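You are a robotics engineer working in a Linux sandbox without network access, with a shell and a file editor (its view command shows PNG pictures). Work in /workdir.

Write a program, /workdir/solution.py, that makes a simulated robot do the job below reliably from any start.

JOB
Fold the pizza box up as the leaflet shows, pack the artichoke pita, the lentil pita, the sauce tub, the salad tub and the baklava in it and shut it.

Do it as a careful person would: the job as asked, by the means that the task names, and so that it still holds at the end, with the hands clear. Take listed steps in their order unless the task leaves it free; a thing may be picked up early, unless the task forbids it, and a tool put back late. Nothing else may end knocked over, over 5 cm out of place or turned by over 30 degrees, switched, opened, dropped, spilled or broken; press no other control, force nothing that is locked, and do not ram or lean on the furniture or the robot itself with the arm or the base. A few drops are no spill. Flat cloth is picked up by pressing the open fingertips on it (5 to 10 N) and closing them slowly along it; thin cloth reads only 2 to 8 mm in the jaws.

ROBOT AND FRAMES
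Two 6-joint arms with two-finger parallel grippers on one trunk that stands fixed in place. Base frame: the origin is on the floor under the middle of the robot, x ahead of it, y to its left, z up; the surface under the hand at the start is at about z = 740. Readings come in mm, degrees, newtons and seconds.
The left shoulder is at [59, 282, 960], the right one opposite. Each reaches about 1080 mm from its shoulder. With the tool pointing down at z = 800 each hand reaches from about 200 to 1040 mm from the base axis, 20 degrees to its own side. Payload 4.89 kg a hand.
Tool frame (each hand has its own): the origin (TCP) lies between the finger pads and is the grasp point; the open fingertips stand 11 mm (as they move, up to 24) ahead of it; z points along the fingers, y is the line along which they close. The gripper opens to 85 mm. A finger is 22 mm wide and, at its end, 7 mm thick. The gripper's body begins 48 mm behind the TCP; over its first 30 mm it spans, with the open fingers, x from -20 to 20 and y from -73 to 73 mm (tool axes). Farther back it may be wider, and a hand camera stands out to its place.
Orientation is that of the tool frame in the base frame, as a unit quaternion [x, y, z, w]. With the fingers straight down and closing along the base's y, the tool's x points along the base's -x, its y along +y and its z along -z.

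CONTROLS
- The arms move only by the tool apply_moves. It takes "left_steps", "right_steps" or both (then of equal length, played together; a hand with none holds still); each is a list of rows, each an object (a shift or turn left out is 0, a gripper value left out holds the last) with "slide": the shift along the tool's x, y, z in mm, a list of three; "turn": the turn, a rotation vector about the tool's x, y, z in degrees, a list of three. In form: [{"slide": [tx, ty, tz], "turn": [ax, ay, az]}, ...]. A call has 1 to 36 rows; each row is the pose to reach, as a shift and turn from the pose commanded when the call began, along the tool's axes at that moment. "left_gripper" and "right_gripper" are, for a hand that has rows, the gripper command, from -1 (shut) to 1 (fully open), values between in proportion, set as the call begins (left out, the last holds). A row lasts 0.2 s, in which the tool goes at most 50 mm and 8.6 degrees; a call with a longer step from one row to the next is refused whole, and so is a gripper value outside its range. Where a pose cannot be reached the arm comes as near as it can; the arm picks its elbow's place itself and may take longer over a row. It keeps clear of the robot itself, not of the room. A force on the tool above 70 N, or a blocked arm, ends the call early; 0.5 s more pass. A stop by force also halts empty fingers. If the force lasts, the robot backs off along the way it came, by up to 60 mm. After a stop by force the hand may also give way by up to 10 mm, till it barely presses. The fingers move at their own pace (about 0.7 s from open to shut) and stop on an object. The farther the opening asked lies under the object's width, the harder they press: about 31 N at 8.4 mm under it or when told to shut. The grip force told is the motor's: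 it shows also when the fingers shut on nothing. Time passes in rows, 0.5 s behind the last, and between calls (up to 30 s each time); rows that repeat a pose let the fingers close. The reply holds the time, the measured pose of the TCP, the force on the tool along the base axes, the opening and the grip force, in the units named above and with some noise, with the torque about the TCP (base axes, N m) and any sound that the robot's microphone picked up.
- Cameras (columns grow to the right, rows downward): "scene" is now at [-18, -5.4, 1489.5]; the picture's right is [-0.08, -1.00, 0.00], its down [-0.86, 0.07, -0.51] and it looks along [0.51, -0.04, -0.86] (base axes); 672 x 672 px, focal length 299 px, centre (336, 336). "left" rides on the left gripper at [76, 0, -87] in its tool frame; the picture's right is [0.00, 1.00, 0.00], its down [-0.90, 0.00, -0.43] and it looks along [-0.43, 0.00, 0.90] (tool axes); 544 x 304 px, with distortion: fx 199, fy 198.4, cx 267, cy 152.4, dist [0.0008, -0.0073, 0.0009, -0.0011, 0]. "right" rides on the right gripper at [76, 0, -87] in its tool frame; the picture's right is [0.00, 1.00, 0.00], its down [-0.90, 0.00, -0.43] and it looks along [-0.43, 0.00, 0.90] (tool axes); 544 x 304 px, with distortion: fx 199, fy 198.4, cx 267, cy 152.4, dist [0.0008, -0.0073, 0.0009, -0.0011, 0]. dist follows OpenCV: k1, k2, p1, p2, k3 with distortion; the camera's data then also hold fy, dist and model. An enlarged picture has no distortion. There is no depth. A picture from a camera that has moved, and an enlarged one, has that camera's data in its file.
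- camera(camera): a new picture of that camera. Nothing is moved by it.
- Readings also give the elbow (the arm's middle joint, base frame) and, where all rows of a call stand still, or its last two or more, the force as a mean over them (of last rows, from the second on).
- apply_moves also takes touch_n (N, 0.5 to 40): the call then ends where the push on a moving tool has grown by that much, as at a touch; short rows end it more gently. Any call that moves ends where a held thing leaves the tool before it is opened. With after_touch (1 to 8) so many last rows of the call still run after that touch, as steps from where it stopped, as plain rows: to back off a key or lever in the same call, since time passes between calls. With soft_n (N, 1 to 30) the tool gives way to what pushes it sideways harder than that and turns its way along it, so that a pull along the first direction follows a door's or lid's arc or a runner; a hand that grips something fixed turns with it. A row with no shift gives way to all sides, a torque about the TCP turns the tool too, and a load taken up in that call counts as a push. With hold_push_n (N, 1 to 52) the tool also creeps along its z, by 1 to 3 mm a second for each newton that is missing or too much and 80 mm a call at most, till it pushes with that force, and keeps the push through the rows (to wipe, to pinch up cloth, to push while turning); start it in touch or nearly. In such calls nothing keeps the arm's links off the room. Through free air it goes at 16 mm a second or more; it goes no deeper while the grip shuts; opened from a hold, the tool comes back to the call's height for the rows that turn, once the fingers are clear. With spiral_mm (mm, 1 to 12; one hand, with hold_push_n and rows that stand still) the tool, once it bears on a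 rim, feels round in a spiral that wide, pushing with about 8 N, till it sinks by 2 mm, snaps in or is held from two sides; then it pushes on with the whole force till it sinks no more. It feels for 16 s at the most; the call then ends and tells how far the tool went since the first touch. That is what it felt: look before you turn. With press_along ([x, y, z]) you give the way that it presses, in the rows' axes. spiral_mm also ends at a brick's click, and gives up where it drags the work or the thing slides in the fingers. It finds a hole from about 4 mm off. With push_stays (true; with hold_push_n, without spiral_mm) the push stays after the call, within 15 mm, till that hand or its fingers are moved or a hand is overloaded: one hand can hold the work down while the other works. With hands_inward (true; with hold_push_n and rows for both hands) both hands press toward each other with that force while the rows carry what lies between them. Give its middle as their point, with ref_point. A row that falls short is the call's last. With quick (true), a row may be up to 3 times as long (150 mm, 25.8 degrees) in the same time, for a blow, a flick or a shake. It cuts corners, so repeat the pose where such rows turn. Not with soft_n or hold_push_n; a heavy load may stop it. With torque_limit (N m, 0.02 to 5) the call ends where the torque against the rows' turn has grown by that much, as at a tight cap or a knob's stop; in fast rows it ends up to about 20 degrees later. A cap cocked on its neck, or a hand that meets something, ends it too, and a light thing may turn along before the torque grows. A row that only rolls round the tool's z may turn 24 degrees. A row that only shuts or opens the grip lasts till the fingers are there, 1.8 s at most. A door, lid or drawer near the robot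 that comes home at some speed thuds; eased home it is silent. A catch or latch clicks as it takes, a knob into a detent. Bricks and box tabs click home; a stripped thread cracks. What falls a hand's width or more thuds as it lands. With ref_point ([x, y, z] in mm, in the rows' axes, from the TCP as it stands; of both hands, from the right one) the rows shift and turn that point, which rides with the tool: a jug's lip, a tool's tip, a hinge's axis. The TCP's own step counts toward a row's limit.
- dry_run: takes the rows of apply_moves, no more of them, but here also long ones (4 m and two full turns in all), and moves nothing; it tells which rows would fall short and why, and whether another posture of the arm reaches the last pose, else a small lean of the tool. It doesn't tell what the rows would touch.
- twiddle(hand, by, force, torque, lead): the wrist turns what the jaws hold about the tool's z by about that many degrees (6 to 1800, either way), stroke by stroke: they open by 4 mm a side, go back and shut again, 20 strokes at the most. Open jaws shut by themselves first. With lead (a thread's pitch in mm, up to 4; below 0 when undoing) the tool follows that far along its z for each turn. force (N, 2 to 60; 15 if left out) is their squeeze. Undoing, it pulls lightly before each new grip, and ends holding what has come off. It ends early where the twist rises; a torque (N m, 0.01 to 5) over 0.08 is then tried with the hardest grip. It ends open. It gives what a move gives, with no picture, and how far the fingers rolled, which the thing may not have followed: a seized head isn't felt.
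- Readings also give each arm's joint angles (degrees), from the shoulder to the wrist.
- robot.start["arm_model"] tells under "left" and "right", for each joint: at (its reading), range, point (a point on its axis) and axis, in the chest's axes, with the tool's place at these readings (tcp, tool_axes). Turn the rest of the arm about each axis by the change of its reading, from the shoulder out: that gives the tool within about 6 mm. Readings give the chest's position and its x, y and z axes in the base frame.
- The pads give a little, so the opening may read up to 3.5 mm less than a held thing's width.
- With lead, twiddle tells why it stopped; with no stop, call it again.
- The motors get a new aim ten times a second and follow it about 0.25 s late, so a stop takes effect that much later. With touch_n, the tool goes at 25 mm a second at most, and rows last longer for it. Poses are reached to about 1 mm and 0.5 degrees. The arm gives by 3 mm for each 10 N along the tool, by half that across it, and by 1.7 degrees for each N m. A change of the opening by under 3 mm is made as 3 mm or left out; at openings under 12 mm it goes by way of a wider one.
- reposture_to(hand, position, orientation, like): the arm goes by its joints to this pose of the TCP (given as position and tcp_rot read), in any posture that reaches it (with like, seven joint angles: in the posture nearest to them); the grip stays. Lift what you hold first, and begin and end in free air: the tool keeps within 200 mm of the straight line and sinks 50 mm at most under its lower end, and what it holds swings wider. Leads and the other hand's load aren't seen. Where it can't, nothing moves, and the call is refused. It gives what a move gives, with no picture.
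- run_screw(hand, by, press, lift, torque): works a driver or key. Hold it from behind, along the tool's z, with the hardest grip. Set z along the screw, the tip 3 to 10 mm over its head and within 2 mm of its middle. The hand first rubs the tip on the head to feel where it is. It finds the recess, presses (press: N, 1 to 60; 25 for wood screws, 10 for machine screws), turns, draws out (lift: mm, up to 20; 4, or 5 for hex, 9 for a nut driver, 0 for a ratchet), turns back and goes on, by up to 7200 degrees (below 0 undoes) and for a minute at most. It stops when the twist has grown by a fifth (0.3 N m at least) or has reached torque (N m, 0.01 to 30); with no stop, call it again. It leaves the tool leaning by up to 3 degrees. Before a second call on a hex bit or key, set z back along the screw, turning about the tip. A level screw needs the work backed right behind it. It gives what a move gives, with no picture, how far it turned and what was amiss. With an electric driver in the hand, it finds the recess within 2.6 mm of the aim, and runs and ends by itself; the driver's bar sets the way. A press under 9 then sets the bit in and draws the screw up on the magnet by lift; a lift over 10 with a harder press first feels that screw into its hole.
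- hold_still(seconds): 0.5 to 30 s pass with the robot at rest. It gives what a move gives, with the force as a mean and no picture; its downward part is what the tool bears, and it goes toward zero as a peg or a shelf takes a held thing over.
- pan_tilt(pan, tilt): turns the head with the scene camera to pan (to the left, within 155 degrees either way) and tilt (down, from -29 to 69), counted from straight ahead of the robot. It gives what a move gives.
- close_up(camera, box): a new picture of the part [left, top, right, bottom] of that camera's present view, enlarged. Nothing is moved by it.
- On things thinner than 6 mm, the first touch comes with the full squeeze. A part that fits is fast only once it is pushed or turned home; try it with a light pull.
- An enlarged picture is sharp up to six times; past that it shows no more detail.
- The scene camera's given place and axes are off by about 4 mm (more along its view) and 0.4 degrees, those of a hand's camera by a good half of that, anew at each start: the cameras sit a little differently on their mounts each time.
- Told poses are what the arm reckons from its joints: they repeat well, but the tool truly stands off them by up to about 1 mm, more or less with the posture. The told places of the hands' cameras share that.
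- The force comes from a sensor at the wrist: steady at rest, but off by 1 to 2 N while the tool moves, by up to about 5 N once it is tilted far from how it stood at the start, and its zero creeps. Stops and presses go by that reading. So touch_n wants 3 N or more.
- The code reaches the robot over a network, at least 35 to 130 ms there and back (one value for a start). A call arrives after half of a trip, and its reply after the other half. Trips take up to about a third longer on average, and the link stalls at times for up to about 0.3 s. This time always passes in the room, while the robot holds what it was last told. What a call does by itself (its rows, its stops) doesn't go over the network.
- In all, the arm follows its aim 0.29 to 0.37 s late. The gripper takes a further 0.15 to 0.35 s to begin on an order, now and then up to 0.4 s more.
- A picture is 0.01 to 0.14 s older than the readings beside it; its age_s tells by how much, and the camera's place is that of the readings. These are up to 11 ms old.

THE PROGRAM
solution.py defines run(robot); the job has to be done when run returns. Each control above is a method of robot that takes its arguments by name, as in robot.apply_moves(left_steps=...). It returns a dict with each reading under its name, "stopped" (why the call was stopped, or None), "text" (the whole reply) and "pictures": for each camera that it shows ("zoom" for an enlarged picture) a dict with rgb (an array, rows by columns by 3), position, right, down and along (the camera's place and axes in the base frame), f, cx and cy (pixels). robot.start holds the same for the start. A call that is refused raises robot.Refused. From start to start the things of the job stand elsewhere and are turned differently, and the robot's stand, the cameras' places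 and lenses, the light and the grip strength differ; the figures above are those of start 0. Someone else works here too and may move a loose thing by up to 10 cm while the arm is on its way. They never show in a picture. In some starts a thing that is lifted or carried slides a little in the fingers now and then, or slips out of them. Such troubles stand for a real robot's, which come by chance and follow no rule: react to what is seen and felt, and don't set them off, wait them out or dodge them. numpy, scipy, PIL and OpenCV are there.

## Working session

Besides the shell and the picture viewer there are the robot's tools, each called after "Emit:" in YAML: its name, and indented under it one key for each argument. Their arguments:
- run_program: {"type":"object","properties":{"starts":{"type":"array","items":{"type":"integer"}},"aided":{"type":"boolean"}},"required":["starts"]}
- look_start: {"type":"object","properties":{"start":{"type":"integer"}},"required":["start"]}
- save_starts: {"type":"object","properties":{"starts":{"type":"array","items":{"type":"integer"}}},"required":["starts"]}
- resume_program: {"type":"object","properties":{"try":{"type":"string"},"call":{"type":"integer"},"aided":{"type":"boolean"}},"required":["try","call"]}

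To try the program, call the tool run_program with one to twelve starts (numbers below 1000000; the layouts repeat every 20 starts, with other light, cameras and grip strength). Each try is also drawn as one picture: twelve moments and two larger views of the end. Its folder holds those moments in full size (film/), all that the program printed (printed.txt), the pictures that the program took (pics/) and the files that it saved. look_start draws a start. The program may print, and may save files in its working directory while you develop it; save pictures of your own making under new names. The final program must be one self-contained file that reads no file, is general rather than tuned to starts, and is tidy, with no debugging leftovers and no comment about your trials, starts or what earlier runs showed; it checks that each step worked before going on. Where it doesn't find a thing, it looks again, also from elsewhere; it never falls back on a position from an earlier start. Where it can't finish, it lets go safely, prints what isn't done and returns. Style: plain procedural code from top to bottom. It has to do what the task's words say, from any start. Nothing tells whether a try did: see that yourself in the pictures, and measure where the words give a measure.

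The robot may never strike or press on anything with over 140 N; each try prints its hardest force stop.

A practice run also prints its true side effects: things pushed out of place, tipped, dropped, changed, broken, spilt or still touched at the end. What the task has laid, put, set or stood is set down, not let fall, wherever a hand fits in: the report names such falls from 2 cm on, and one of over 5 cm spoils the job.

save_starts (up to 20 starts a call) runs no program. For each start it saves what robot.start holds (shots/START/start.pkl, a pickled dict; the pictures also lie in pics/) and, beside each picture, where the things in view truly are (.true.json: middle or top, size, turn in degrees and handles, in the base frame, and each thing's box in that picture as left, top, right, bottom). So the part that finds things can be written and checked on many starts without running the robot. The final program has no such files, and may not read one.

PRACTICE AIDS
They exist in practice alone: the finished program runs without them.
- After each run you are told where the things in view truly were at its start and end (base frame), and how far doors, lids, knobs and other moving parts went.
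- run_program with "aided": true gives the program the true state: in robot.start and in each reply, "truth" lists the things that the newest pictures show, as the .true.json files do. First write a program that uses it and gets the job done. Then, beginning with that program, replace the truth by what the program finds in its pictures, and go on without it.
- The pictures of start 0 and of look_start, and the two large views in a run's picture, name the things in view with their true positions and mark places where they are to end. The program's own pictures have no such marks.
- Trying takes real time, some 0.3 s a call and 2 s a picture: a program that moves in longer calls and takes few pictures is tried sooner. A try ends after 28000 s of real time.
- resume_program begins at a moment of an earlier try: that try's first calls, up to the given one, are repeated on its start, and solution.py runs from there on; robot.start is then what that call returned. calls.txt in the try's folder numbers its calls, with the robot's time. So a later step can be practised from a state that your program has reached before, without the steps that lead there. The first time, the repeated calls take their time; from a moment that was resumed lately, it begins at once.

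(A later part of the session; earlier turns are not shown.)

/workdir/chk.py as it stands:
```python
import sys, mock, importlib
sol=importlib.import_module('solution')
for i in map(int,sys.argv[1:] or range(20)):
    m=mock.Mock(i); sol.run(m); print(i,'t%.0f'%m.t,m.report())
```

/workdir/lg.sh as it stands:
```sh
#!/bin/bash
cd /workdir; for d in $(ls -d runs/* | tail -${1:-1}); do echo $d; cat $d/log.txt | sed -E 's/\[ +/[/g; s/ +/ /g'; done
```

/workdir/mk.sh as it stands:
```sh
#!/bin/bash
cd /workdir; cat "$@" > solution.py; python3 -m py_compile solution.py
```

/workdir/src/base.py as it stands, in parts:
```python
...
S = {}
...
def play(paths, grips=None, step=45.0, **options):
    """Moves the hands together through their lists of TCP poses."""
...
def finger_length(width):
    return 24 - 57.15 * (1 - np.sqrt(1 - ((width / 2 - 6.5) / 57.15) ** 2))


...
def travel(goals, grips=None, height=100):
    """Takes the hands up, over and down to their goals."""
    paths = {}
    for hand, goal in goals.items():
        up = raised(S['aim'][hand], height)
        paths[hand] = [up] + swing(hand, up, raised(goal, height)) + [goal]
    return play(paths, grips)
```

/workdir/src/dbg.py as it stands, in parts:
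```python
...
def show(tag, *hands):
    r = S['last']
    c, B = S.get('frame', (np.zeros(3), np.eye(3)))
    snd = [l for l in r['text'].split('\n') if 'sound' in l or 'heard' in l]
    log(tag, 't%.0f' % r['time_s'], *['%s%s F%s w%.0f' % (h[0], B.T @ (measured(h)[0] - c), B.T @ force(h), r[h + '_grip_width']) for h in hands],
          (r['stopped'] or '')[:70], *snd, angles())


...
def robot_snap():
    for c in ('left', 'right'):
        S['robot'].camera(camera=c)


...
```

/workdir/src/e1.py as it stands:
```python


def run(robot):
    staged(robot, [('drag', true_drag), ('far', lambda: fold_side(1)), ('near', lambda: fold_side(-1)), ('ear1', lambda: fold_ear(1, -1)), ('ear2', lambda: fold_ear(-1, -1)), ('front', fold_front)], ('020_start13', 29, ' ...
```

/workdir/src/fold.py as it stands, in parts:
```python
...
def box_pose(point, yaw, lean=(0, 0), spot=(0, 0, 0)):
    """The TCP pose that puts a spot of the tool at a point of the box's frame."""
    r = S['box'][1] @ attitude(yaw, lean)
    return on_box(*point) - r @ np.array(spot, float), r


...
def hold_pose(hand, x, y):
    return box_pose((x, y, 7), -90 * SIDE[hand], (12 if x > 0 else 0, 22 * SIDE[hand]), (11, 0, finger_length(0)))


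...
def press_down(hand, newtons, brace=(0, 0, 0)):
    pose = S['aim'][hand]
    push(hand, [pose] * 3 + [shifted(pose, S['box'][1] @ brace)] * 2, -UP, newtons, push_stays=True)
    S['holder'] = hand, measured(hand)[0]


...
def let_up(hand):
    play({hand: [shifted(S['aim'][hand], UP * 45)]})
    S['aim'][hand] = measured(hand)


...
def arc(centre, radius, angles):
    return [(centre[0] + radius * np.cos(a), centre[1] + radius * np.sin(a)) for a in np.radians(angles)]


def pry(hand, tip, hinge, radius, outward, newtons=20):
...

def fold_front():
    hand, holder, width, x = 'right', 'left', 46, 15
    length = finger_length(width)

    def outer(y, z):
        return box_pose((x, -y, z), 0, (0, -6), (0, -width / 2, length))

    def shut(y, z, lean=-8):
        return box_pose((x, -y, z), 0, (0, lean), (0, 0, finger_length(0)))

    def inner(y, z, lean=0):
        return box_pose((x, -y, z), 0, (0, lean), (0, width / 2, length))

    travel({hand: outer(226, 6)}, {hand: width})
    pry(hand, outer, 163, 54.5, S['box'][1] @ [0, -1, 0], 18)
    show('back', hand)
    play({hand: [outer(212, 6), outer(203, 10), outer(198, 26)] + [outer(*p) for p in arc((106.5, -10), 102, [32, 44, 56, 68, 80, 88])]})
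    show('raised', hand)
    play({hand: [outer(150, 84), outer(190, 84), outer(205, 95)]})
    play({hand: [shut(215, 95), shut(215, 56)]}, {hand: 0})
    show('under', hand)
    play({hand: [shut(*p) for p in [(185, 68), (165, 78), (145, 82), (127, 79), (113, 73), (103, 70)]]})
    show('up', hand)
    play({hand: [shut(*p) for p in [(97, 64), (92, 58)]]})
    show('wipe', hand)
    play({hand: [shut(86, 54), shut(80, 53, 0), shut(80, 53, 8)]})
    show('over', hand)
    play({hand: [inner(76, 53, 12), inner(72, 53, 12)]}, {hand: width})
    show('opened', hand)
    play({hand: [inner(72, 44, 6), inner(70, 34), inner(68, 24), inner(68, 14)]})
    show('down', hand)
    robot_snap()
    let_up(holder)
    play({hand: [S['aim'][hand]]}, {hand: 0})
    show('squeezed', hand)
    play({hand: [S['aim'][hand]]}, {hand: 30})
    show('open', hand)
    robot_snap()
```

```bash
cd /workdir; python3 - <<'EOF'
s=open('/workdir/src/fold.py').read()
a=s.index("def fold_front")
s=s[:a]+'''def fold_front():
    hand, holder, width, x = 'right', 'left', 50, 0
    length = finger_length(width)

    def outer(y, z, lean=6):
        return box_pose((x, -y, z), 0, (0, -lean), (0, -width / 2, length))

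    def shut(y, z, lean):
        return box_pose((x, -y, z), 0, (0, lean), (0, 0, finger_length(0)))

    def inner(y, z, lean=0):
        return box_pose((x, -y, z), 0, (0, lean), (0, width / 2, length))

    let_up(holder)
    travel({hand: outer(226, 6), holder: hold_pose(holder, 0, 60)}, {hand: width}, 60)
    press_down(holder, 45)
    pry(hand, outer, 163, 54.5, S['box'][1] @ [0, -1, 0], 18)
    play({hand: [outer(*p) for p in [(212, 6), (203, 10), (198, 26), (193, 44), (180, 60), (163, 68, 10), (148, 61, 15)]]})
    show('raised', hand)
    play({hand: [outer(y, z, 15) for y, z in [(133, 65), (118, 69), (104, 70)]]})
    show('up', hand)
    play({hand: [outer(y, z, 15) for y, z in [(96, 70), (88, 68)]]})
    show('wipe', hand)
    play({hand: [outer(y, z, 15) for y, z in [(82, 62), (80, 55), (82, 50)]]})
    show('over', hand)
    play({hand: [outer(88, 51, 15)]}, {hand: 0})
    show('shut', hand)
    play({hand: [shut(74, 52, 0), shut(80, 53, 10)]})
    play({hand: [inner(74, 52, 12), inner(70, 52, 12)]}, {hand: width})
    show('opened', hand)
    play({hand: [inner(69, 44, 6), inner(66, 34), inner(64, 24), inner(64, 14)]})
    show('down', hand)
    let_up(holder)
    play({hand: [S['aim'][hand]]}, {hand: 0})
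    show('squeezed', hand)
    robot_snap()
    play({hand: [S['aim'][hand]]}, {hand: 30})
    show('open', hand)
    robot_snap()
'''
open('/workdir/src/fold.py','w').write(s)
EOF
./mk.sh src/base.py src/fold.py src/dbg.py src/e1.py; python3 chk.py 13
```

```text
13 t95 
```

Emit:
resume_program:
  try: "020_start13"
  call: 29
  aided: true

```text
start 13: the program ran to its end; ended at 99 s after 21 calls; force stops 0; side effects: lunch box front is still touched; lunch box inner is still touched; picture: runs/022_start13/film.png
truly, at the start (base frame, mm): pizza box middle [457.0, 77.0, 741.0], turned -6.0 degrees; artichoke pita middle [458.0, -223.0, 753.0], turned 18.0 degrees; pizza box inside top [457.0, 79.0, 743.0], turned -6.0 degrees; lentil pita middle [670.0, -278.0, 753.0], turned -161.0 degrees; sauce tub middle [651.0, -170.0, 754.0], turned -88.0 degrees; salad tub middle [440.0, -313.0, 754.0], turned 88.0 degrees; baklava middle [326.0, -261.0, 752.0], turned -149.0 degrees; box leaflet middle [794.0, 80.0, 873.0], turned -90.0 degrees; pizza box right side middle [584.0, 65.0, 741.0], turned to 0.0 degrees (shut 90.0, open 0.0); pizza box right front ear middle [571.0, -67.0, 741.0], turned to -0.0 degrees (shut 90.0, open 0.0); pizza box right back ear middle [597.0, 197.0, 741.0], turned to 0.0 degrees (shut 90.0, open 0.0); tall divider middle [430.0, -505.0, 790.0], turned 0.0 degrees; medium divider middle [430.0, -465.0, 782.0], turned 0.0 degrees; slotted comb middle [566.0, -565.0, 764.0], turned -90.0 degrees; short divider middle [430.0, -545.0, 774.0], turned 0.0 degrees; slotted comb middle [614.0, -565.0, 764.0], turned -90.0 degrees
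truly, at the end (base frame, mm): pizza box middle [476.0, 107.0, 741.0], turned -6.0 degrees; artichoke pita middle [458.0, -223.0, 753.0], turned 18.0 degrees; pizza box inside top [476.0, 108.0, 743.0], turned -6.0 degrees; lentil pita middle [670.0, -278.0, 753.0], turned -161.0 degrees; salad tub middle [440.0, -313.0, 754.0], turned 88.0 degrees; baklava middle [326.0, -261.0, 752.0], turned -149.0 degrees; pizza box inner wall middle [467.0, 17.0, 778.0], turned to 119.9 degrees (shut 90.0, open 0.0); pizza box front wall middle [465.0, 0.0, 768.0], turned to 89.7 degrees (shut 90.0, open 0.0); pizza box wall top middle [465.0, 2.0, 798.0], turned to 29.9 degrees (shut 90.0, open 0.0); pizza box back wall middle [490.0, 239.0, 741.0], turned to 0.0 degrees (shut 90.0, open 0.0); pizza box right side middle [579.0, 96.0, 768.0], turned to 86.4 degrees (shut 90.0, open 0.0); pizza box left side middle [373.0, 117.0, 768.0], turned to 86.3 degrees (shut 90.0, open 0.0); pizza box right back ear middle [608.0, 221.0, 767.0], turned to -33.8 degrees (shut 90.0, open 0.0); pizza box left back ear middle [369.0, 245.0, 767.0], turned to -35.4 degrees (shut 90.0, open 0.0); pizza box lid middle [503.0, 367.0, 741.0], turned to -0.0 degrees (shut 90.0, open 0.0); pizza box right lid wing middle [621.0, 358.0, 742.0], turned to 0.0 degrees (shut 90.0, open 0.0)
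truly, parts that move: pizza box right side turns from 90 (shut) to 0 (open) degrees: 0 at the start, 0 to 86.4 on the way, 86.4 at the end; pizza box right front ear turns from 90 (shut) to 0 (open) degrees: -0 at the start, -0 to 102.3 on the way, 89.6 at the end; pizza box right back ear turns from 90 (shut) to 0 (open) degrees: 0 at the start, -34.2 to 0 on the way, -33.8 at the end; pizza box left front ear turns from 90 (shut) to 0 (open) degrees: 90.8 at the start, 88.1 to 101 on the way, 89.6 at the end; pizza box front wall turns from 90 (shut) to 0 (open) degrees: 0 at the start, -0.1 to 89.8 on the way, 89.7 at the end; pizza box left side turns from 90 (shut) to 0 (open) degrees: 82 at the start, 82 to 86.3 on the way, 86.3 at the end; pizza box wall top turns from 90 (shut) to 0 (open) degrees: -0 at the start, -0 to 30.9 on the way, 29.9 at the end; pizza box back wall turns from 90 (shut) to 0 (open) degrees: 0.2 at the start, 0 to 0.2 on the way, 0 at the end
```

```bash
cd /workdir; ./lg.sh 1
```

```text
runs/022_start13
== front from call 29
edge t76 r[0.5 -189.3 22.7] F[2.8 -17.2 0.9] w54 lbe=-35 lfe=91 ls=82 rbe=-34 rfe=90 rs=82 box 476,104,741 y-6 t0
pried t78 r[0.5 -162.2 69.5] F[0.7 -9.7 10. ] w53 iw=49 lbe=-36 lfe=91 ls=82 rbe=-34 rfe=90 rs=82 wt=13 box 476,104,741 y-6 t0
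raised t82 r[0.5 -128.1 89.7] F[-1.3 -3.1 1.2] w51 fw=20 iw=71 lbe=-36 lfe=91 ls=82 rbe=-34 rfe=90 rs=82 wt=17 box 476,104,741 y-6 t0
up t83 r[0.6 -83.7 98.4] F[0.7 -2.2 1.4] w51 fw=52 iw=81 lbe=-36 lfe=91 ls=82 rbe=-34 rfe=90 rs=82 wt=16 box 476,104,741 y-6 t0
wipe t84 r[0.6 -67.5 96.3] F[1.4 -1.3 2.2] w51 fw=65 iw=82 lbe=-36 lfe=91 ls=82 rbe=-34 rfe=90 rs=82 wt=16 box 476,104,741 y-6 t0
over t86 r[0.7 -61.3 79.8] F[1.7 -0.8 3.9] w52 fw=78 iw=92 lbe=-36 lfe=101 ls=84 rbe=-34 rfe=102 rs=84 wt=15 box 476,104,741 y-6 t0
shut t87 r[0.1 -67. 79.6] F[1.5 0.4 2.3] w0 fw=81 iw=93 lbe=-36 lfe=91 ls=82 rbe=-34 rfe=90 rs=82 wt=13 box 476,104,741 y-6 t0
opened t90 r[0.3 -88.6 79.1] F[0.9 0.2 3.6] w50 fw=86 iw=94 lbe=-36 lfe=90 ls=82 rbe=-34 rfe=90 rs=82 wt=12 box 476,104,741 y-6 t0
down t92 r[0.6 -80.2 43.9] F[-1.7 16. 16.4] w59 fw=89 iw=110 lbe=-36 lfe=90 ls=83 rbe=-34 rfe=90 rs=83 wt=17 box 476,104,741 y-6 t0
squeezed t97 r[1.6 -87.8 40.3] F[-0.7 -4.7 14.7] w45 fw=90 iw=118 lbe=-36 lfe=90 ls=86 rbe=-34 rfe=90 rs=86 wt=30 box 476,102,741 y-6 t0
open t99 r[1.4 -87.5 40.9] F[-0.5 1.9 2.2] w30 fw=90 iw=120 lbe=-35 ls=86 rbe=-34 rs=86 wt=30 box 476,107,741 y-6 t0
== end at call 50
```

```bash
cd /workdir; python3 - <<'EOF'
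s=open('/workdir/src/fold.py').read()
a=s.index("    play({hand: [outer(*p) for p in [(212, 6)"); b=s.index("    play({hand: [inner(74, 52, 12)")
s=s[:a]+'''    play({hand: [outer(*p) for p in [(212, 6), (203, 10), (198, 26)] + arc((106.5, -10), 103, [32, 44, 56, 68, 80, 92, 104])]})
    show('raised', hand)
    play({hand: [outer(110, 94), outer(150, 88), outer(185, 84), outer(190, 112)]})
    show('rest', hand)
    play({hand: [shut(200, 112, -15), shut(200, 70, -30), shut(175, 40, -30)]}, {hand: 0})
    show('under', hand)
    play({hand: [shut(*p, -30) for p in arc((110, 0), 68, [45, 58, 71, 84, 94])]})
    show('up', hand)
    play({hand: [shut(97, 68, -24), shut(89, 66, -16)]})
    show('wipe', hand)
    play({hand: [shut(83, 61, -8), shut(80, 55, 0), shut(80, 52, 10)]})
    show('over', hand)
'''+s[b:]
open('/workdir/src/fold.py','w').write(s)
EOF
./mk.sh src/base.py src/fold.py src/dbg.py src/e1.py; python3 chk.py 13
```

```text
13 t97 
```

Emit:
resume_program:
  try: "020_start13"
  call: 29
  aided: true

```text
start 13: the program ran to its end; ended at 108 s after 21 calls; force stops 0; side effects: lunch box front is still touched; lunch box inner is still touched; picture: runs/023_start13/film.png
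truly, at the start (base frame, mm): pizza box middle [457.0, 77.0, 741.0], turned -6.0 degrees; artichoke pita middle [458.0, -223.0, 753.0], turned 18.0 degrees; pizza box inside top [457.0, 79.0, 743.0], turned -6.0 degrees; lentil pita middle [670.0, -278.0, 753.0], turned -161.0 degrees; sauce tub middle [651.0, -170.0, 754.0], turned -88.0 degrees; salad tub middle [440.0, -313.0, 754.0], turned 88.0 degrees; baklava middle [326.0, -261.0, 752.0], turned -149.0 degrees; box leaflet middle [794.0, 80.0, 873.0], turned -90.0 degrees; pizza box right side middle [584.0, 65.0, 741.0], turned to 0.0 degrees (shut 90.0, open 0.0); pizza box right front ear middle [571.0, -67.0, 741.0], turned to -0.0 degrees (shut 90.0, open 0.0); pizza box right back ear middle [597.0, 197.0, 741.0], turned to 0.0 degrees (shut 90.0, open 0.0); tall divider middle [430.0, -505.0, 790.0], turned 0.0 degrees; medium divider middle [430.0, -465.0, 782.0], turned 0.0 degrees; slotted comb middle [566.0, -565.0, 764.0], turned -90.0 degrees; short divider middle [430.0, -545.0, 774.0], turned 0.0 degrees; slotted comb middle [614.0, -565.0, 764.0], turned -90.0 degrees
truly, at the end (base frame, mm): pizza box middle [476.0, 104.0, 741.0], turned -6.0 degrees; artichoke pita middle [458.0, -223.0, 753.0], turned 18.0 degrees; pizza box inside top [476.0, 106.0, 743.0], turned -6.0 degrees; lentil pita middle [670.0, -278.0, 753.0], turned -161.0 degrees; salad tub middle [440.0, -313.0, 754.0], turned 88.0 degrees; baklava middle [326.0, -261.0, 752.0], turned -149.0 degrees; pizza box inner wall middle [466.0, 16.0, 778.0], turned to 105.2 degrees (shut 90.0, open 0.0); pizza box front wall middle [464.0, -3.0, 768.0], turned to 88.9 degrees (shut 90.0, open 0.0); pizza box wall top middle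 [464.0, -1.0, 797.0], turned to 41.6 degrees (shut 90.0, open 0.0); pizza box back wall middle [490.0, 236.0, 741.0], turned to 0.0 degrees (shut 90.0, open 0.0); pizza box right side middle [579.0, 93.0, 768.0], turned to 85.7 degrees (shut 90.0, open 0.0); pizza box left side middle [373.0, 115.0, 768.0], turned to 85.7 degrees (shut 90.0, open 0.0); pizza box right back ear middle [609.0, 218.0, 767.0], turned to -33.7 degrees (shut 90.0, open 0.0); pizza box left back ear middle [370.0, 243.0, 767.0], turned to -35.5 degrees (shut 90.0, open 0.0); pizza box lid middle [504.0, 364.0, 741.0], turned to -0.0 degrees (shut 90.0, open 0.0); pizza box right lid wing middle [622.0, 354.0, 742.0], turned to 0.0 degrees (shut 90.0, open 0.0)
truly, parts that move: pizza box right side turns from 90 (shut) to 0 (open) degrees: 0 at the start, 0 to 86.1 on the way, 85.7 at the end; pizza box right front ear turns from 90 (shut) to 0 (open) degrees: -0 at the start, -0 to 143.2 on the way, 89.4 at the end; pizza box right back ear turns from 90 (shut) to 0 (open) degrees: 0 at the start, -34.2 to 0 on the way, -33.7 at the end; pizza box left front ear turns from 90 (shut) to 0 (open) degrees: 90.8 at the start, 89.3 to 144.8 on the way, 89.4 at the end; pizza box front wall turns from 90 (shut) to 0 (open) degrees: 0 at the start, -0.1 to 95.5 on the way, 88.9 at the end; pizza box left side turns from 90 (shut) to 0 (open) degrees: 82 at the start, 81.9 to 85.7 on the way, 85.7 at the end; pizza box wall top turns from 90 (shut) to 0 (open) degrees: -0 at the start, -0 to 46.9 on the way, 41.6 at the end; pizza box back wall turns from 90 (shut) to 0 (open) degrees: 0.2 at the start, 0 to 0.3 on the way, 0 at the end
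```

```bash
cd /workdir; ./lg.sh 1 | sed -E 's/ [lr]be=[-0-9]+//g'
```

```text
runs/023_start13
== front from call 29
edge t76 r[0.5 -189.3 22.7] F[2.8 -17.2 0.9] w54 lfe=91 ls=82 rfe=90 rs=82 box 476,104,741 y-6 t0
pried t78 r[0.5 -162.2 69.5] F[0.7 -9.7 10. ] w53 iw=49 lfe=91 ls=82 rfe=90 rs=82 wt=13 box 476,104,741 y-6 t0
raised t82 r[-0.5 -56.7 115. ] F[0.6 -0.7 2.1] w51 fw=83 iw=40 lfe=91 ls=82 rfe=90 rs=82 wt=11 box 476,104,741 y-6 t0
rest t85 r[1.4 -164.8 135.5] F[0.7 0.5 -0.3] w50 fw=39 iw=22 lfe=91 ls=82 rfe=90 rs=82 wt=3 box 476,104,741 y-6 t0
under t86 r[0.9 -184.8 60.7] F[-0. 0.1 -1.1] w0 fw=39 iw=22 lfe=91 ls=82 rfe=90 rs=82 wt=3 box 476,104,741 y-6 t0
up t88 r[0.7 -114.9 88.3] F[0.6 -3.3 -1. ] w0 fw=91 iw=24 lfe=92 ls=82 rfe=92 rs=82 wt=5 box 476,104,741 y-6 t0
wipe t89 r[1.5 -94.9 90.7] F[0.5 -6.4 3.4] w0 fw=95 iw=40 lfe=137 ls=82 rfe=136 rs=82 wt=15 box 476,104,741 y-6 t0
over t91 r[1.9 -72.7 82.2] F[1.3 -3.8 16.2] w0 fw=96 iw=45 lfe=145 ls=82 rfe=143 rs=82 wt=44 box 476,104,741 y-6 t0
opened t92 r[1.5 -86.7 80.5] F[1.6 1.1 4.2] w53 fw=91 iw=41 lfe=95 ls=83 rfe=95 rs=86 wt=47 box 476,104,741 y-6 t0
down t94 r[1.3 -83.9 39.6] F[-0.6 5.3 8.4] w58 fw=88 iw=88 lfe=89 ls=84 rfe=89 rs=84 wt=41 box 476,104,741 y-6 t0
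squeezed t101 r[1.7 -85.8 37.2] F[-0.6 -0.2 7. ] w55 fw=88 iw=97 lfe=89 ls=85 rfe=89 rs=85 wt=41 box 476,103,741 y-6 t0
open t108 r[1.7 -86.3 39.3] F[0.3 -0.7 3.8] w50 fw=89 iw=105 ls=86 rs=86 wt=42 box 476,104,741 y-6 t0
== end at call 50
```

```bash
cd /workdir; python3 - <<'EOF'
s=open('/workdir/src/fold.py').read()
a=s.index("    play({hand: [inner(74, 52, 12)")
s=s[:a]+'''    play({hand: [inner(82, 52, 12), inner(81, 52, 12)]}, {hand: span})
    show('opened', hand)
    play({hand: [inner(81, 44, 6), inner(80, 36), inner(80, 30)]})
    show('down', hand)
    play({hand: [shut(y, z, 0) for y, z in [(98, 28), (101, 25), (103.5, 20), (103.5, 14), (103.5, 10), (103.5, 10)]]}, {hand: 0})
    show('squeezed', hand)
    robot_snap()
    play({hand: [S['aim'][hand]] * 2 + [shut(103.5, 90, 0)]}, {hand: 30})
    show('open', hand)
    robot_snap()
'''
s=s.replace("hand, holder, width, x = 'right', 'left', 50, 0\n    length = finger_length(width)","hand, holder, width, span, x = 'right', 'left', 46, 34, 0")
s=s.replace("(0, -width / 2, length))","(0, -width / 2, finger_length(width)))").replace("(0, lean), (0, width / 2, length))","(0, lean), (0, span / 2, finger_length(span)))")
open('/workdir/src/fold.py','w').write(s)
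EOF
./mk.sh src/base.py src/fold.py src/dbg.py src/e1.py; python3 chk.py 13
```

```text
13 t98 
```

Emit:
resume_program:
  try: "020_start13"
  call: 29
  aided: true

```text
start 13: the program ran to its end; ended at 105 s after 21 calls; force stops 0; side effects: lunch box is still touched; lunch box inner is still touched; picture: runs/024_start13/film.png
truly, at the start (base frame, mm): pizza box middle [457.0, 77.0, 741.0], turned -6.0 degrees; artichoke pita middle [458.0, -223.0, 753.0], turned 18.0 degrees; pizza box inside top [457.0, 79.0, 743.0], turned -6.0 degrees; lentil pita middle [670.0, -278.0, 753.0], turned -161.0 degrees; sauce tub middle [651.0, -170.0, 754.0], turned -88.0 degrees; salad tub middle [440.0, -313.0, 754.0], turned 88.0 degrees; baklava middle [326.0, -261.0, 752.0], turned -149.0 degrees; box leaflet middle [794.0, 80.0, 873.0], turned -90.0 degrees; pizza box right side middle [584.0, 65.0, 741.0], turned to 0.0 degrees (shut 90.0, open 0.0); pizza box right front ear middle [571.0, -67.0, 741.0], turned to -0.0 degrees (shut 90.0, open 0.0); pizza box right back ear middle [597.0, 197.0, 741.0], turned to 0.0 degrees (shut 90.0, open 0.0); tall divider middle [430.0, -505.0, 790.0], turned 0.0 degrees; medium divider middle [430.0, -465.0, 782.0], turned 0.0 degrees; slotted comb middle [566.0, -565.0, 764.0], turned -90.0 degrees; short divider middle [430.0, -545.0, 774.0], turned 0.0 degrees; slotted comb middle [614.0, -565.0, 764.0], turned -90.0 degrees
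truly, at the end (base frame, mm): pizza box middle [476.0, 103.0, 741.0], turned -6.0 degrees; artichoke pita middle [458.0, -223.0, 753.0], turned 18.0 degrees; pizza box inside top [476.0, 105.0, 743.0], turned -6.0 degrees; lentil pita middle [670.0, -278.0, 753.0], turned -161.0 degrees; sauce tub middle [651.0, -170.0, 754.0], turned -88.0 degrees; salad tub middle [440.0, -313.0, 754.0], turned 88.0 degrees; baklava middle [326.0, -261.0, 752.0], turned -149.0 degrees; pizza box inner wall middle [462.0, -21.0, 816.0], turned to 37.1 degrees (shut 90.0, open 0.0); pizza box back wall middle [491.0, 236.0, 742.0], turned to 0.3 degrees (shut 90.0, open 0.0); pizza box front wall middle [462.0, -17.0, 764.0], turned to 56.3 degrees (shut 90.0, open 0.0); pizza box right front ear middle [540.0, -8.0, 772.0], turned to 89.7 degrees (shut 90.0, open 0.0); pizza box left front ear middle [389.0, 9.0, 772.0], turned to 89.9 degrees (shut 90.0, open 0.0); pizza box right side middle [580.0, 92.0, 768.0], turned to 81.9 degrees (shut 90.0, open 0.0); pizza box left side middle [371.0, 115.0, 768.0], turned to 82.2 degrees (shut 90.0, open 0.0); pizza box right back ear middle [611.0, 217.0, 765.0], turned to -33.7 degrees (shut 90.0, open 0.0); pizza box left back ear middle [369.0, 243.0, 765.0], turned to -35.4 degrees (shut 90.0, open 0.0)
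truly, parts that move: pizza box right side turns from 90 (shut) to 0 (open) degrees: 0 at the start, 0 to 83.4 on the way, 81.9 at the end; pizza box right front ear turns from 90 (shut) to 0 (open) degrees: -0 at the start, -0 to 137 on the way, 89.7 at the end; pizza box right back ear turns from 90 (shut) to 0 (open) degrees: 0 at the start, -34.2 to 0 on the way, -33.7 at the end; pizza box left front ear turns from 90 (shut) to 0 (open) degrees: 90.8 at the start, 89.9 to 137 on the way, 89.9 at the end; pizza box front wall turns from 90 (shut) to 0 (open) degrees: 0 at the start, -0.1 to 94.8 on the way, 56.3 at the end; pizza box left side turns from 90 (shut) to 0 (open) degrees: 82 at the start, 81.9 to 83.5 on the way, 82.2 at the end; pizza box wall top turns from 90 (shut) to 0 (open) degrees: -0 at the start, -0 to 46 on the way, 23.2 at the end; pizza box back wall turns from 90 (shut) to 0 (open) degrees: 0.2 at the start, 0.1 to 0.3 on the way, 0.3 at the end
```

```bash
cd /workdir; ./lg.sh 1 | sed -E 's/ [lr]be=[-0-9]+//g' | tail -n +6
```

```text
rest t84 r[0.7 -167.8 136. ] F[0.3 0.4 -0.5] w46 fw=38 iw=22 lfe=91 ls=82 rfe=90 rs=82 wt=2 box 476,104,741 y-6 t0
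under t86 r[0.6 -185. 61.1] F[0.2 0.7 -0.6] w0 fw=38 iw=22 lfe=91 ls=82 rfe=90 rs=82 wt=2 box 476,104,741 y-6 t0
up t88 r[-0.2 -115.5 89.3] F[0.6 -1.4 -1.3] w0 fw=90 iw=24 lfe=91 ls=82 rfe=90 rs=82 wt=4 box 476,104,741 y-6 t0
wipe t89 r[0.8 -95.7 91.4] F[1. -6.3 2.6] w0 fw=94 iw=40 lfe=130 ls=82 rfe=130 rs=82 wt=15 box 476,104,741 y-6 t0
over t90 r[0.8 -73.9 82.5] F[-0.4 -4.4 15.5] w0 fw=95 iw=47 lfe=137 ls=82 rfe=137 rs=82 wt=42 box 476,104,741 y-6 t0
opened t91 r[0.9 -90.3 82.1] F[1.3 1.9 6.9] w36 fw=87 iw=47 lfe=92 ls=82 rfe=97 rs=82 wt=46 box 476,104,741 y-6 t0
down t93 r[1.3 -94.3 58.2] F[2. 0.9 8.8] w42 fw=87 iw=44 lfe=91 ls=82 rfe=90 rs=82 wt=43 box 476,104,741 y-6 t0
 #44 stopped in row 6 (right hand): the held thing left the tool; the commanded pose is now the measured one
squeezed t97 r[1.3 -102. 33.9] F[0. 0.8 6.9] w63 fw=86 iw=70 lfe=93 ls=84 rfe=93 rs=83 wt=39 box 476,103,741 y-6 t0
open t105 r[0.5 -103. 110.9] F[-0.2 0.2 0.7] w30 fw=56 iw=37 ls=82 rs=82 wt=23 box 476,103,741 y-6 t0
== end at call 50
```

```bash
cd /workdir
python3 - <<'EOF'
s=open('/workdir/src/fold.py').read()
a=s.index("    play({hand: [shut(83, 61, -8)"); b=s.index("    play({hand: [shut(y, z, 0) for")
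s=s[:a]+'''    play({hand: [shut(85, 61, -10), shut(83, 55, -5), shut(83, 48, -5), shut(83, 48, -5)]})
    show('over', hand)
    play({hand: [shut(88, 60, -10), shut(105, 75, -20), shut(130, 85, -30), shut(155, 90, -35)]})
    show('rest', hand)
    play({hand: [inner(140, 90, -35), inner(135, 88, -35)]}, {hand: span})
    play({hand: [inner(*p) for p in [(115, 84, -35), (98, 80, -30), (84, 73, -25)]]})
    show('again', hand)
    play({hand: [inner(*p) for p in [(76, 64, -20), (73, 55, -15)]]})
    show('level', hand)
    play({hand: [inner(*p) for p in [(74, 46, -10), (76, 38, -5), (79, 30, 0)]]})
    show('down', hand)
'''+s[b:]
s=s.replace("46, 34, 0","46, 40, 0")
s=s.replace("[(98, 28), (101, 25),","[(100, 28), (102, 25),")
open('/workdir/src/fold.py','w').write(s)
EOF
./mk.sh src/base.py src/fold.py src/dbg.py src/e1.py; python3 chk.py 13
```

```text
13 t102 
```

Emit:
resume_program:
  try: "020_start13"
  call: 29
  aided: true

```text
start 13: the program ran to its end; ended at 102 s after 23 calls; force stops 0; side effects: lunch box is still touched; picture: runs/025_start13/film.png
truly, at the start (base frame, mm): pizza box middle [457.0, 77.0, 741.0], turned -6.0 degrees; artichoke pita middle [458.0, -223.0, 753.0], turned 18.0 degrees; pizza box inside top [457.0, 79.0, 743.0], turned -6.0 degrees; lentil pita middle [670.0, -278.0, 753.0], turned -161.0 degrees; sauce tub middle [651.0, -170.0, 754.0], turned -88.0 degrees; salad tub middle [440.0, -313.0, 754.0], turned 88.0 degrees; baklava middle [326.0, -261.0, 752.0], turned -149.0 degrees; box leaflet middle [794.0, 80.0, 873.0], turned -90.0 degrees; pizza box right side middle [584.0, 65.0, 741.0], turned to 0.0 degrees (shut 90.0, open 0.0); pizza box right front ear middle [571.0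, -67.0, 741.0], turned to -0.0 degrees (shut 90.0, open 0.0); pizza box right back ear middle [597.0, 197.0, 741.0], turned to 0.0 degrees (shut 90.0, open 0.0); tall divider middle [430.0, -505.0, 790.0], turned 0.0 degrees; medium divider middle [430.0, -465.0, 782.0], turned 0.0 degrees; slotted comb middle [566.0, -565.0, 764.0], turned -90.0 degrees; short divider middle [430.0, -545.0, 774.0], turned 0.0 degrees; slotted comb middle [614.0, -565.0, 764.0], turned -90.0 degrees
truly, at the end (base frame, mm): pizza box middle [476.0, 103.0, 741.0], turned -6.0 degrees; artichoke pita middle [458.0, -223.0, 753.0], turned 18.0 degrees; pizza box inside top [476.0, 105.0, 743.0], turned -6.0 degrees; lentil pita middle [670.0, -278.0, 753.0], turned -161.0 degrees; sauce tub middle [651.0, -170.0, 754.0], turned -88.0 degrees; salad tub middle [440.0, -313.0, 754.0], turned 88.0 degrees; baklava middle [326.0, -261.0, 752.0], turned -149.0 degrees; pizza box inner wall middle [462.0, -21.0, 809.0], turned to 55.9 degrees (shut 90.0, open 0.0); pizza box back wall middle [491.0, 236.0, 742.0], turned to 0.3 degrees (shut 90.0, open 0.0); pizza box front wall middle [462.0, -19.0, 762.0], turned to 50.3 degrees (shut 90.0, open 0.0); pizza box right front ear middle [540.0, -8.0, 772.0], turned to 88.5 degrees (shut 90.0, open 0.0); pizza box left front ear middle [389.0, 9.0, 772.0], turned to 88.5 degrees (shut 90.0, open 0.0); pizza box right side middle [581.0, 92.0, 768.0], turned to 81.9 degrees (shut 90.0, open 0.0); pizza box left side middle [372.0, 115.0, 768.0], turned to 82.2 degrees (shut 90.0, open 0.0); pizza box right back ear middle [611.0, 217.0, 765.0], turned to -33.6 degrees (shut 90.0, open 0.0); pizza box left back ear middle [369.0, 243.0, 765.0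], turned to -35.5 degrees (shut 90.0, open 0.0)
truly, parts that move: pizza box right side turns from 90 (shut) to 0 (open) degrees: 0 at the start, 0 to 84.7 on the way, 81.9 at the end; pizza box right front ear turns from 90 (shut) to 0 (open) degrees: -0 at the start, -0 to 143.7 on the way, 88.5 at the end; pizza box right back ear turns from 90 (shut) to 0 (open) degrees: 0 at the start, -34.2 to 0 on the way, -33.6 at the end; pizza box left front ear turns from 90 (shut) to 0 (open) degrees: 90.8 at the start, 88.5 to 145.2 on the way, 88.5 at the end; pizza box front wall turns from 90 (shut) to 0 (open) degrees: 0 at the start, -0.1 to 95.5 on the way, 50.3 at the end; pizza box left side turns from 90 (shut) to 0 (open) degrees: 82 at the start, 81.9 to 84.7 on the way, 82.2 at the end; pizza box wall top turns from 90 (shut) to 0 (open) degrees: -0 at the start, -0 to 52.1 on the way, 23.6 at the end; pizza box back wall turns from 90 (shut) to 0 (open) degrees: 0.2 at the start, 0.1 to 0.3 on the way, 0.3 at the end
```

```bash
cd /workdir; ./lg.sh 1 | sed -E 's/ [lr]be=[-0-9]+//g' | tail -n +8
```

```text
up t88 r[1. -115.6 88.3] F[0.2 -2.9 -0.6] w0 fw=90 iw=24 lfe=91 ls=82 rfe=91 rs=82 wt=4 box 476,104,741 y-6 t0
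wipe t89 r[1.9 -94.4 90.8] F[0.3 -6.5 3.3] w0 fw=95 iw=40 lfe=139 ls=82 rfe=138 rs=82 wt=16 box 476,104,741 y-6 t0
over t91 r[2. -82.8 82.3] F[-1.9 -5. 22.7] w0 fw=96 iw=35 lfe=145 ls=82 rfe=144 rs=82 wt=52 box 476,104,741 y-6 t0
rest t93 r[1.3 -166.6 109.5] F[-0. 0.3 -1.3] w0 fw=50 iw=22 lfe=91 ls=82 rfe=90 rs=82 wt=24 box 476,104,741 y-6 t0
again t95 r[1.2 -109.2 85.7] F[-0.7 -0.3 0.4] w40 fw=86 iw=31 lfe=91 ls=82 rfe=90 rs=82 wt=35 box 476,104,741 y-6 t0
level t96 r[1.8 -96.2 74.7] F[0.5 -1.2 5.2] w40 fw=91 iw=45 lfe=98 ls=82 rfe=97 rs=82 wt=46 box 476,104,741 y-6 t0
down t98 r[1.9 -91.4 61.1] F[-2.1 13.3 19.1] w46 fw=88 iw=94 lfe=89 ls=83 rfe=89 rs=83 wt=31 box 476,104,741 y-6 t0
squeezed t100 r[2.9 -95.2 59.1] F[-7.5 5.1 57. ] w24 fw=89 iw=106 lfe=89 ls=84 rfe=89 rs=84 wt=36 box 476,104,741 y-6 t0
open t102 r[1.2 -101.4 113.8] F[0.2 0.7 -0.2] w30 fw=50 iw=56 ls=82 rs=82 wt=24 box 476,103,741 y-6 t0
== end at call 52
```

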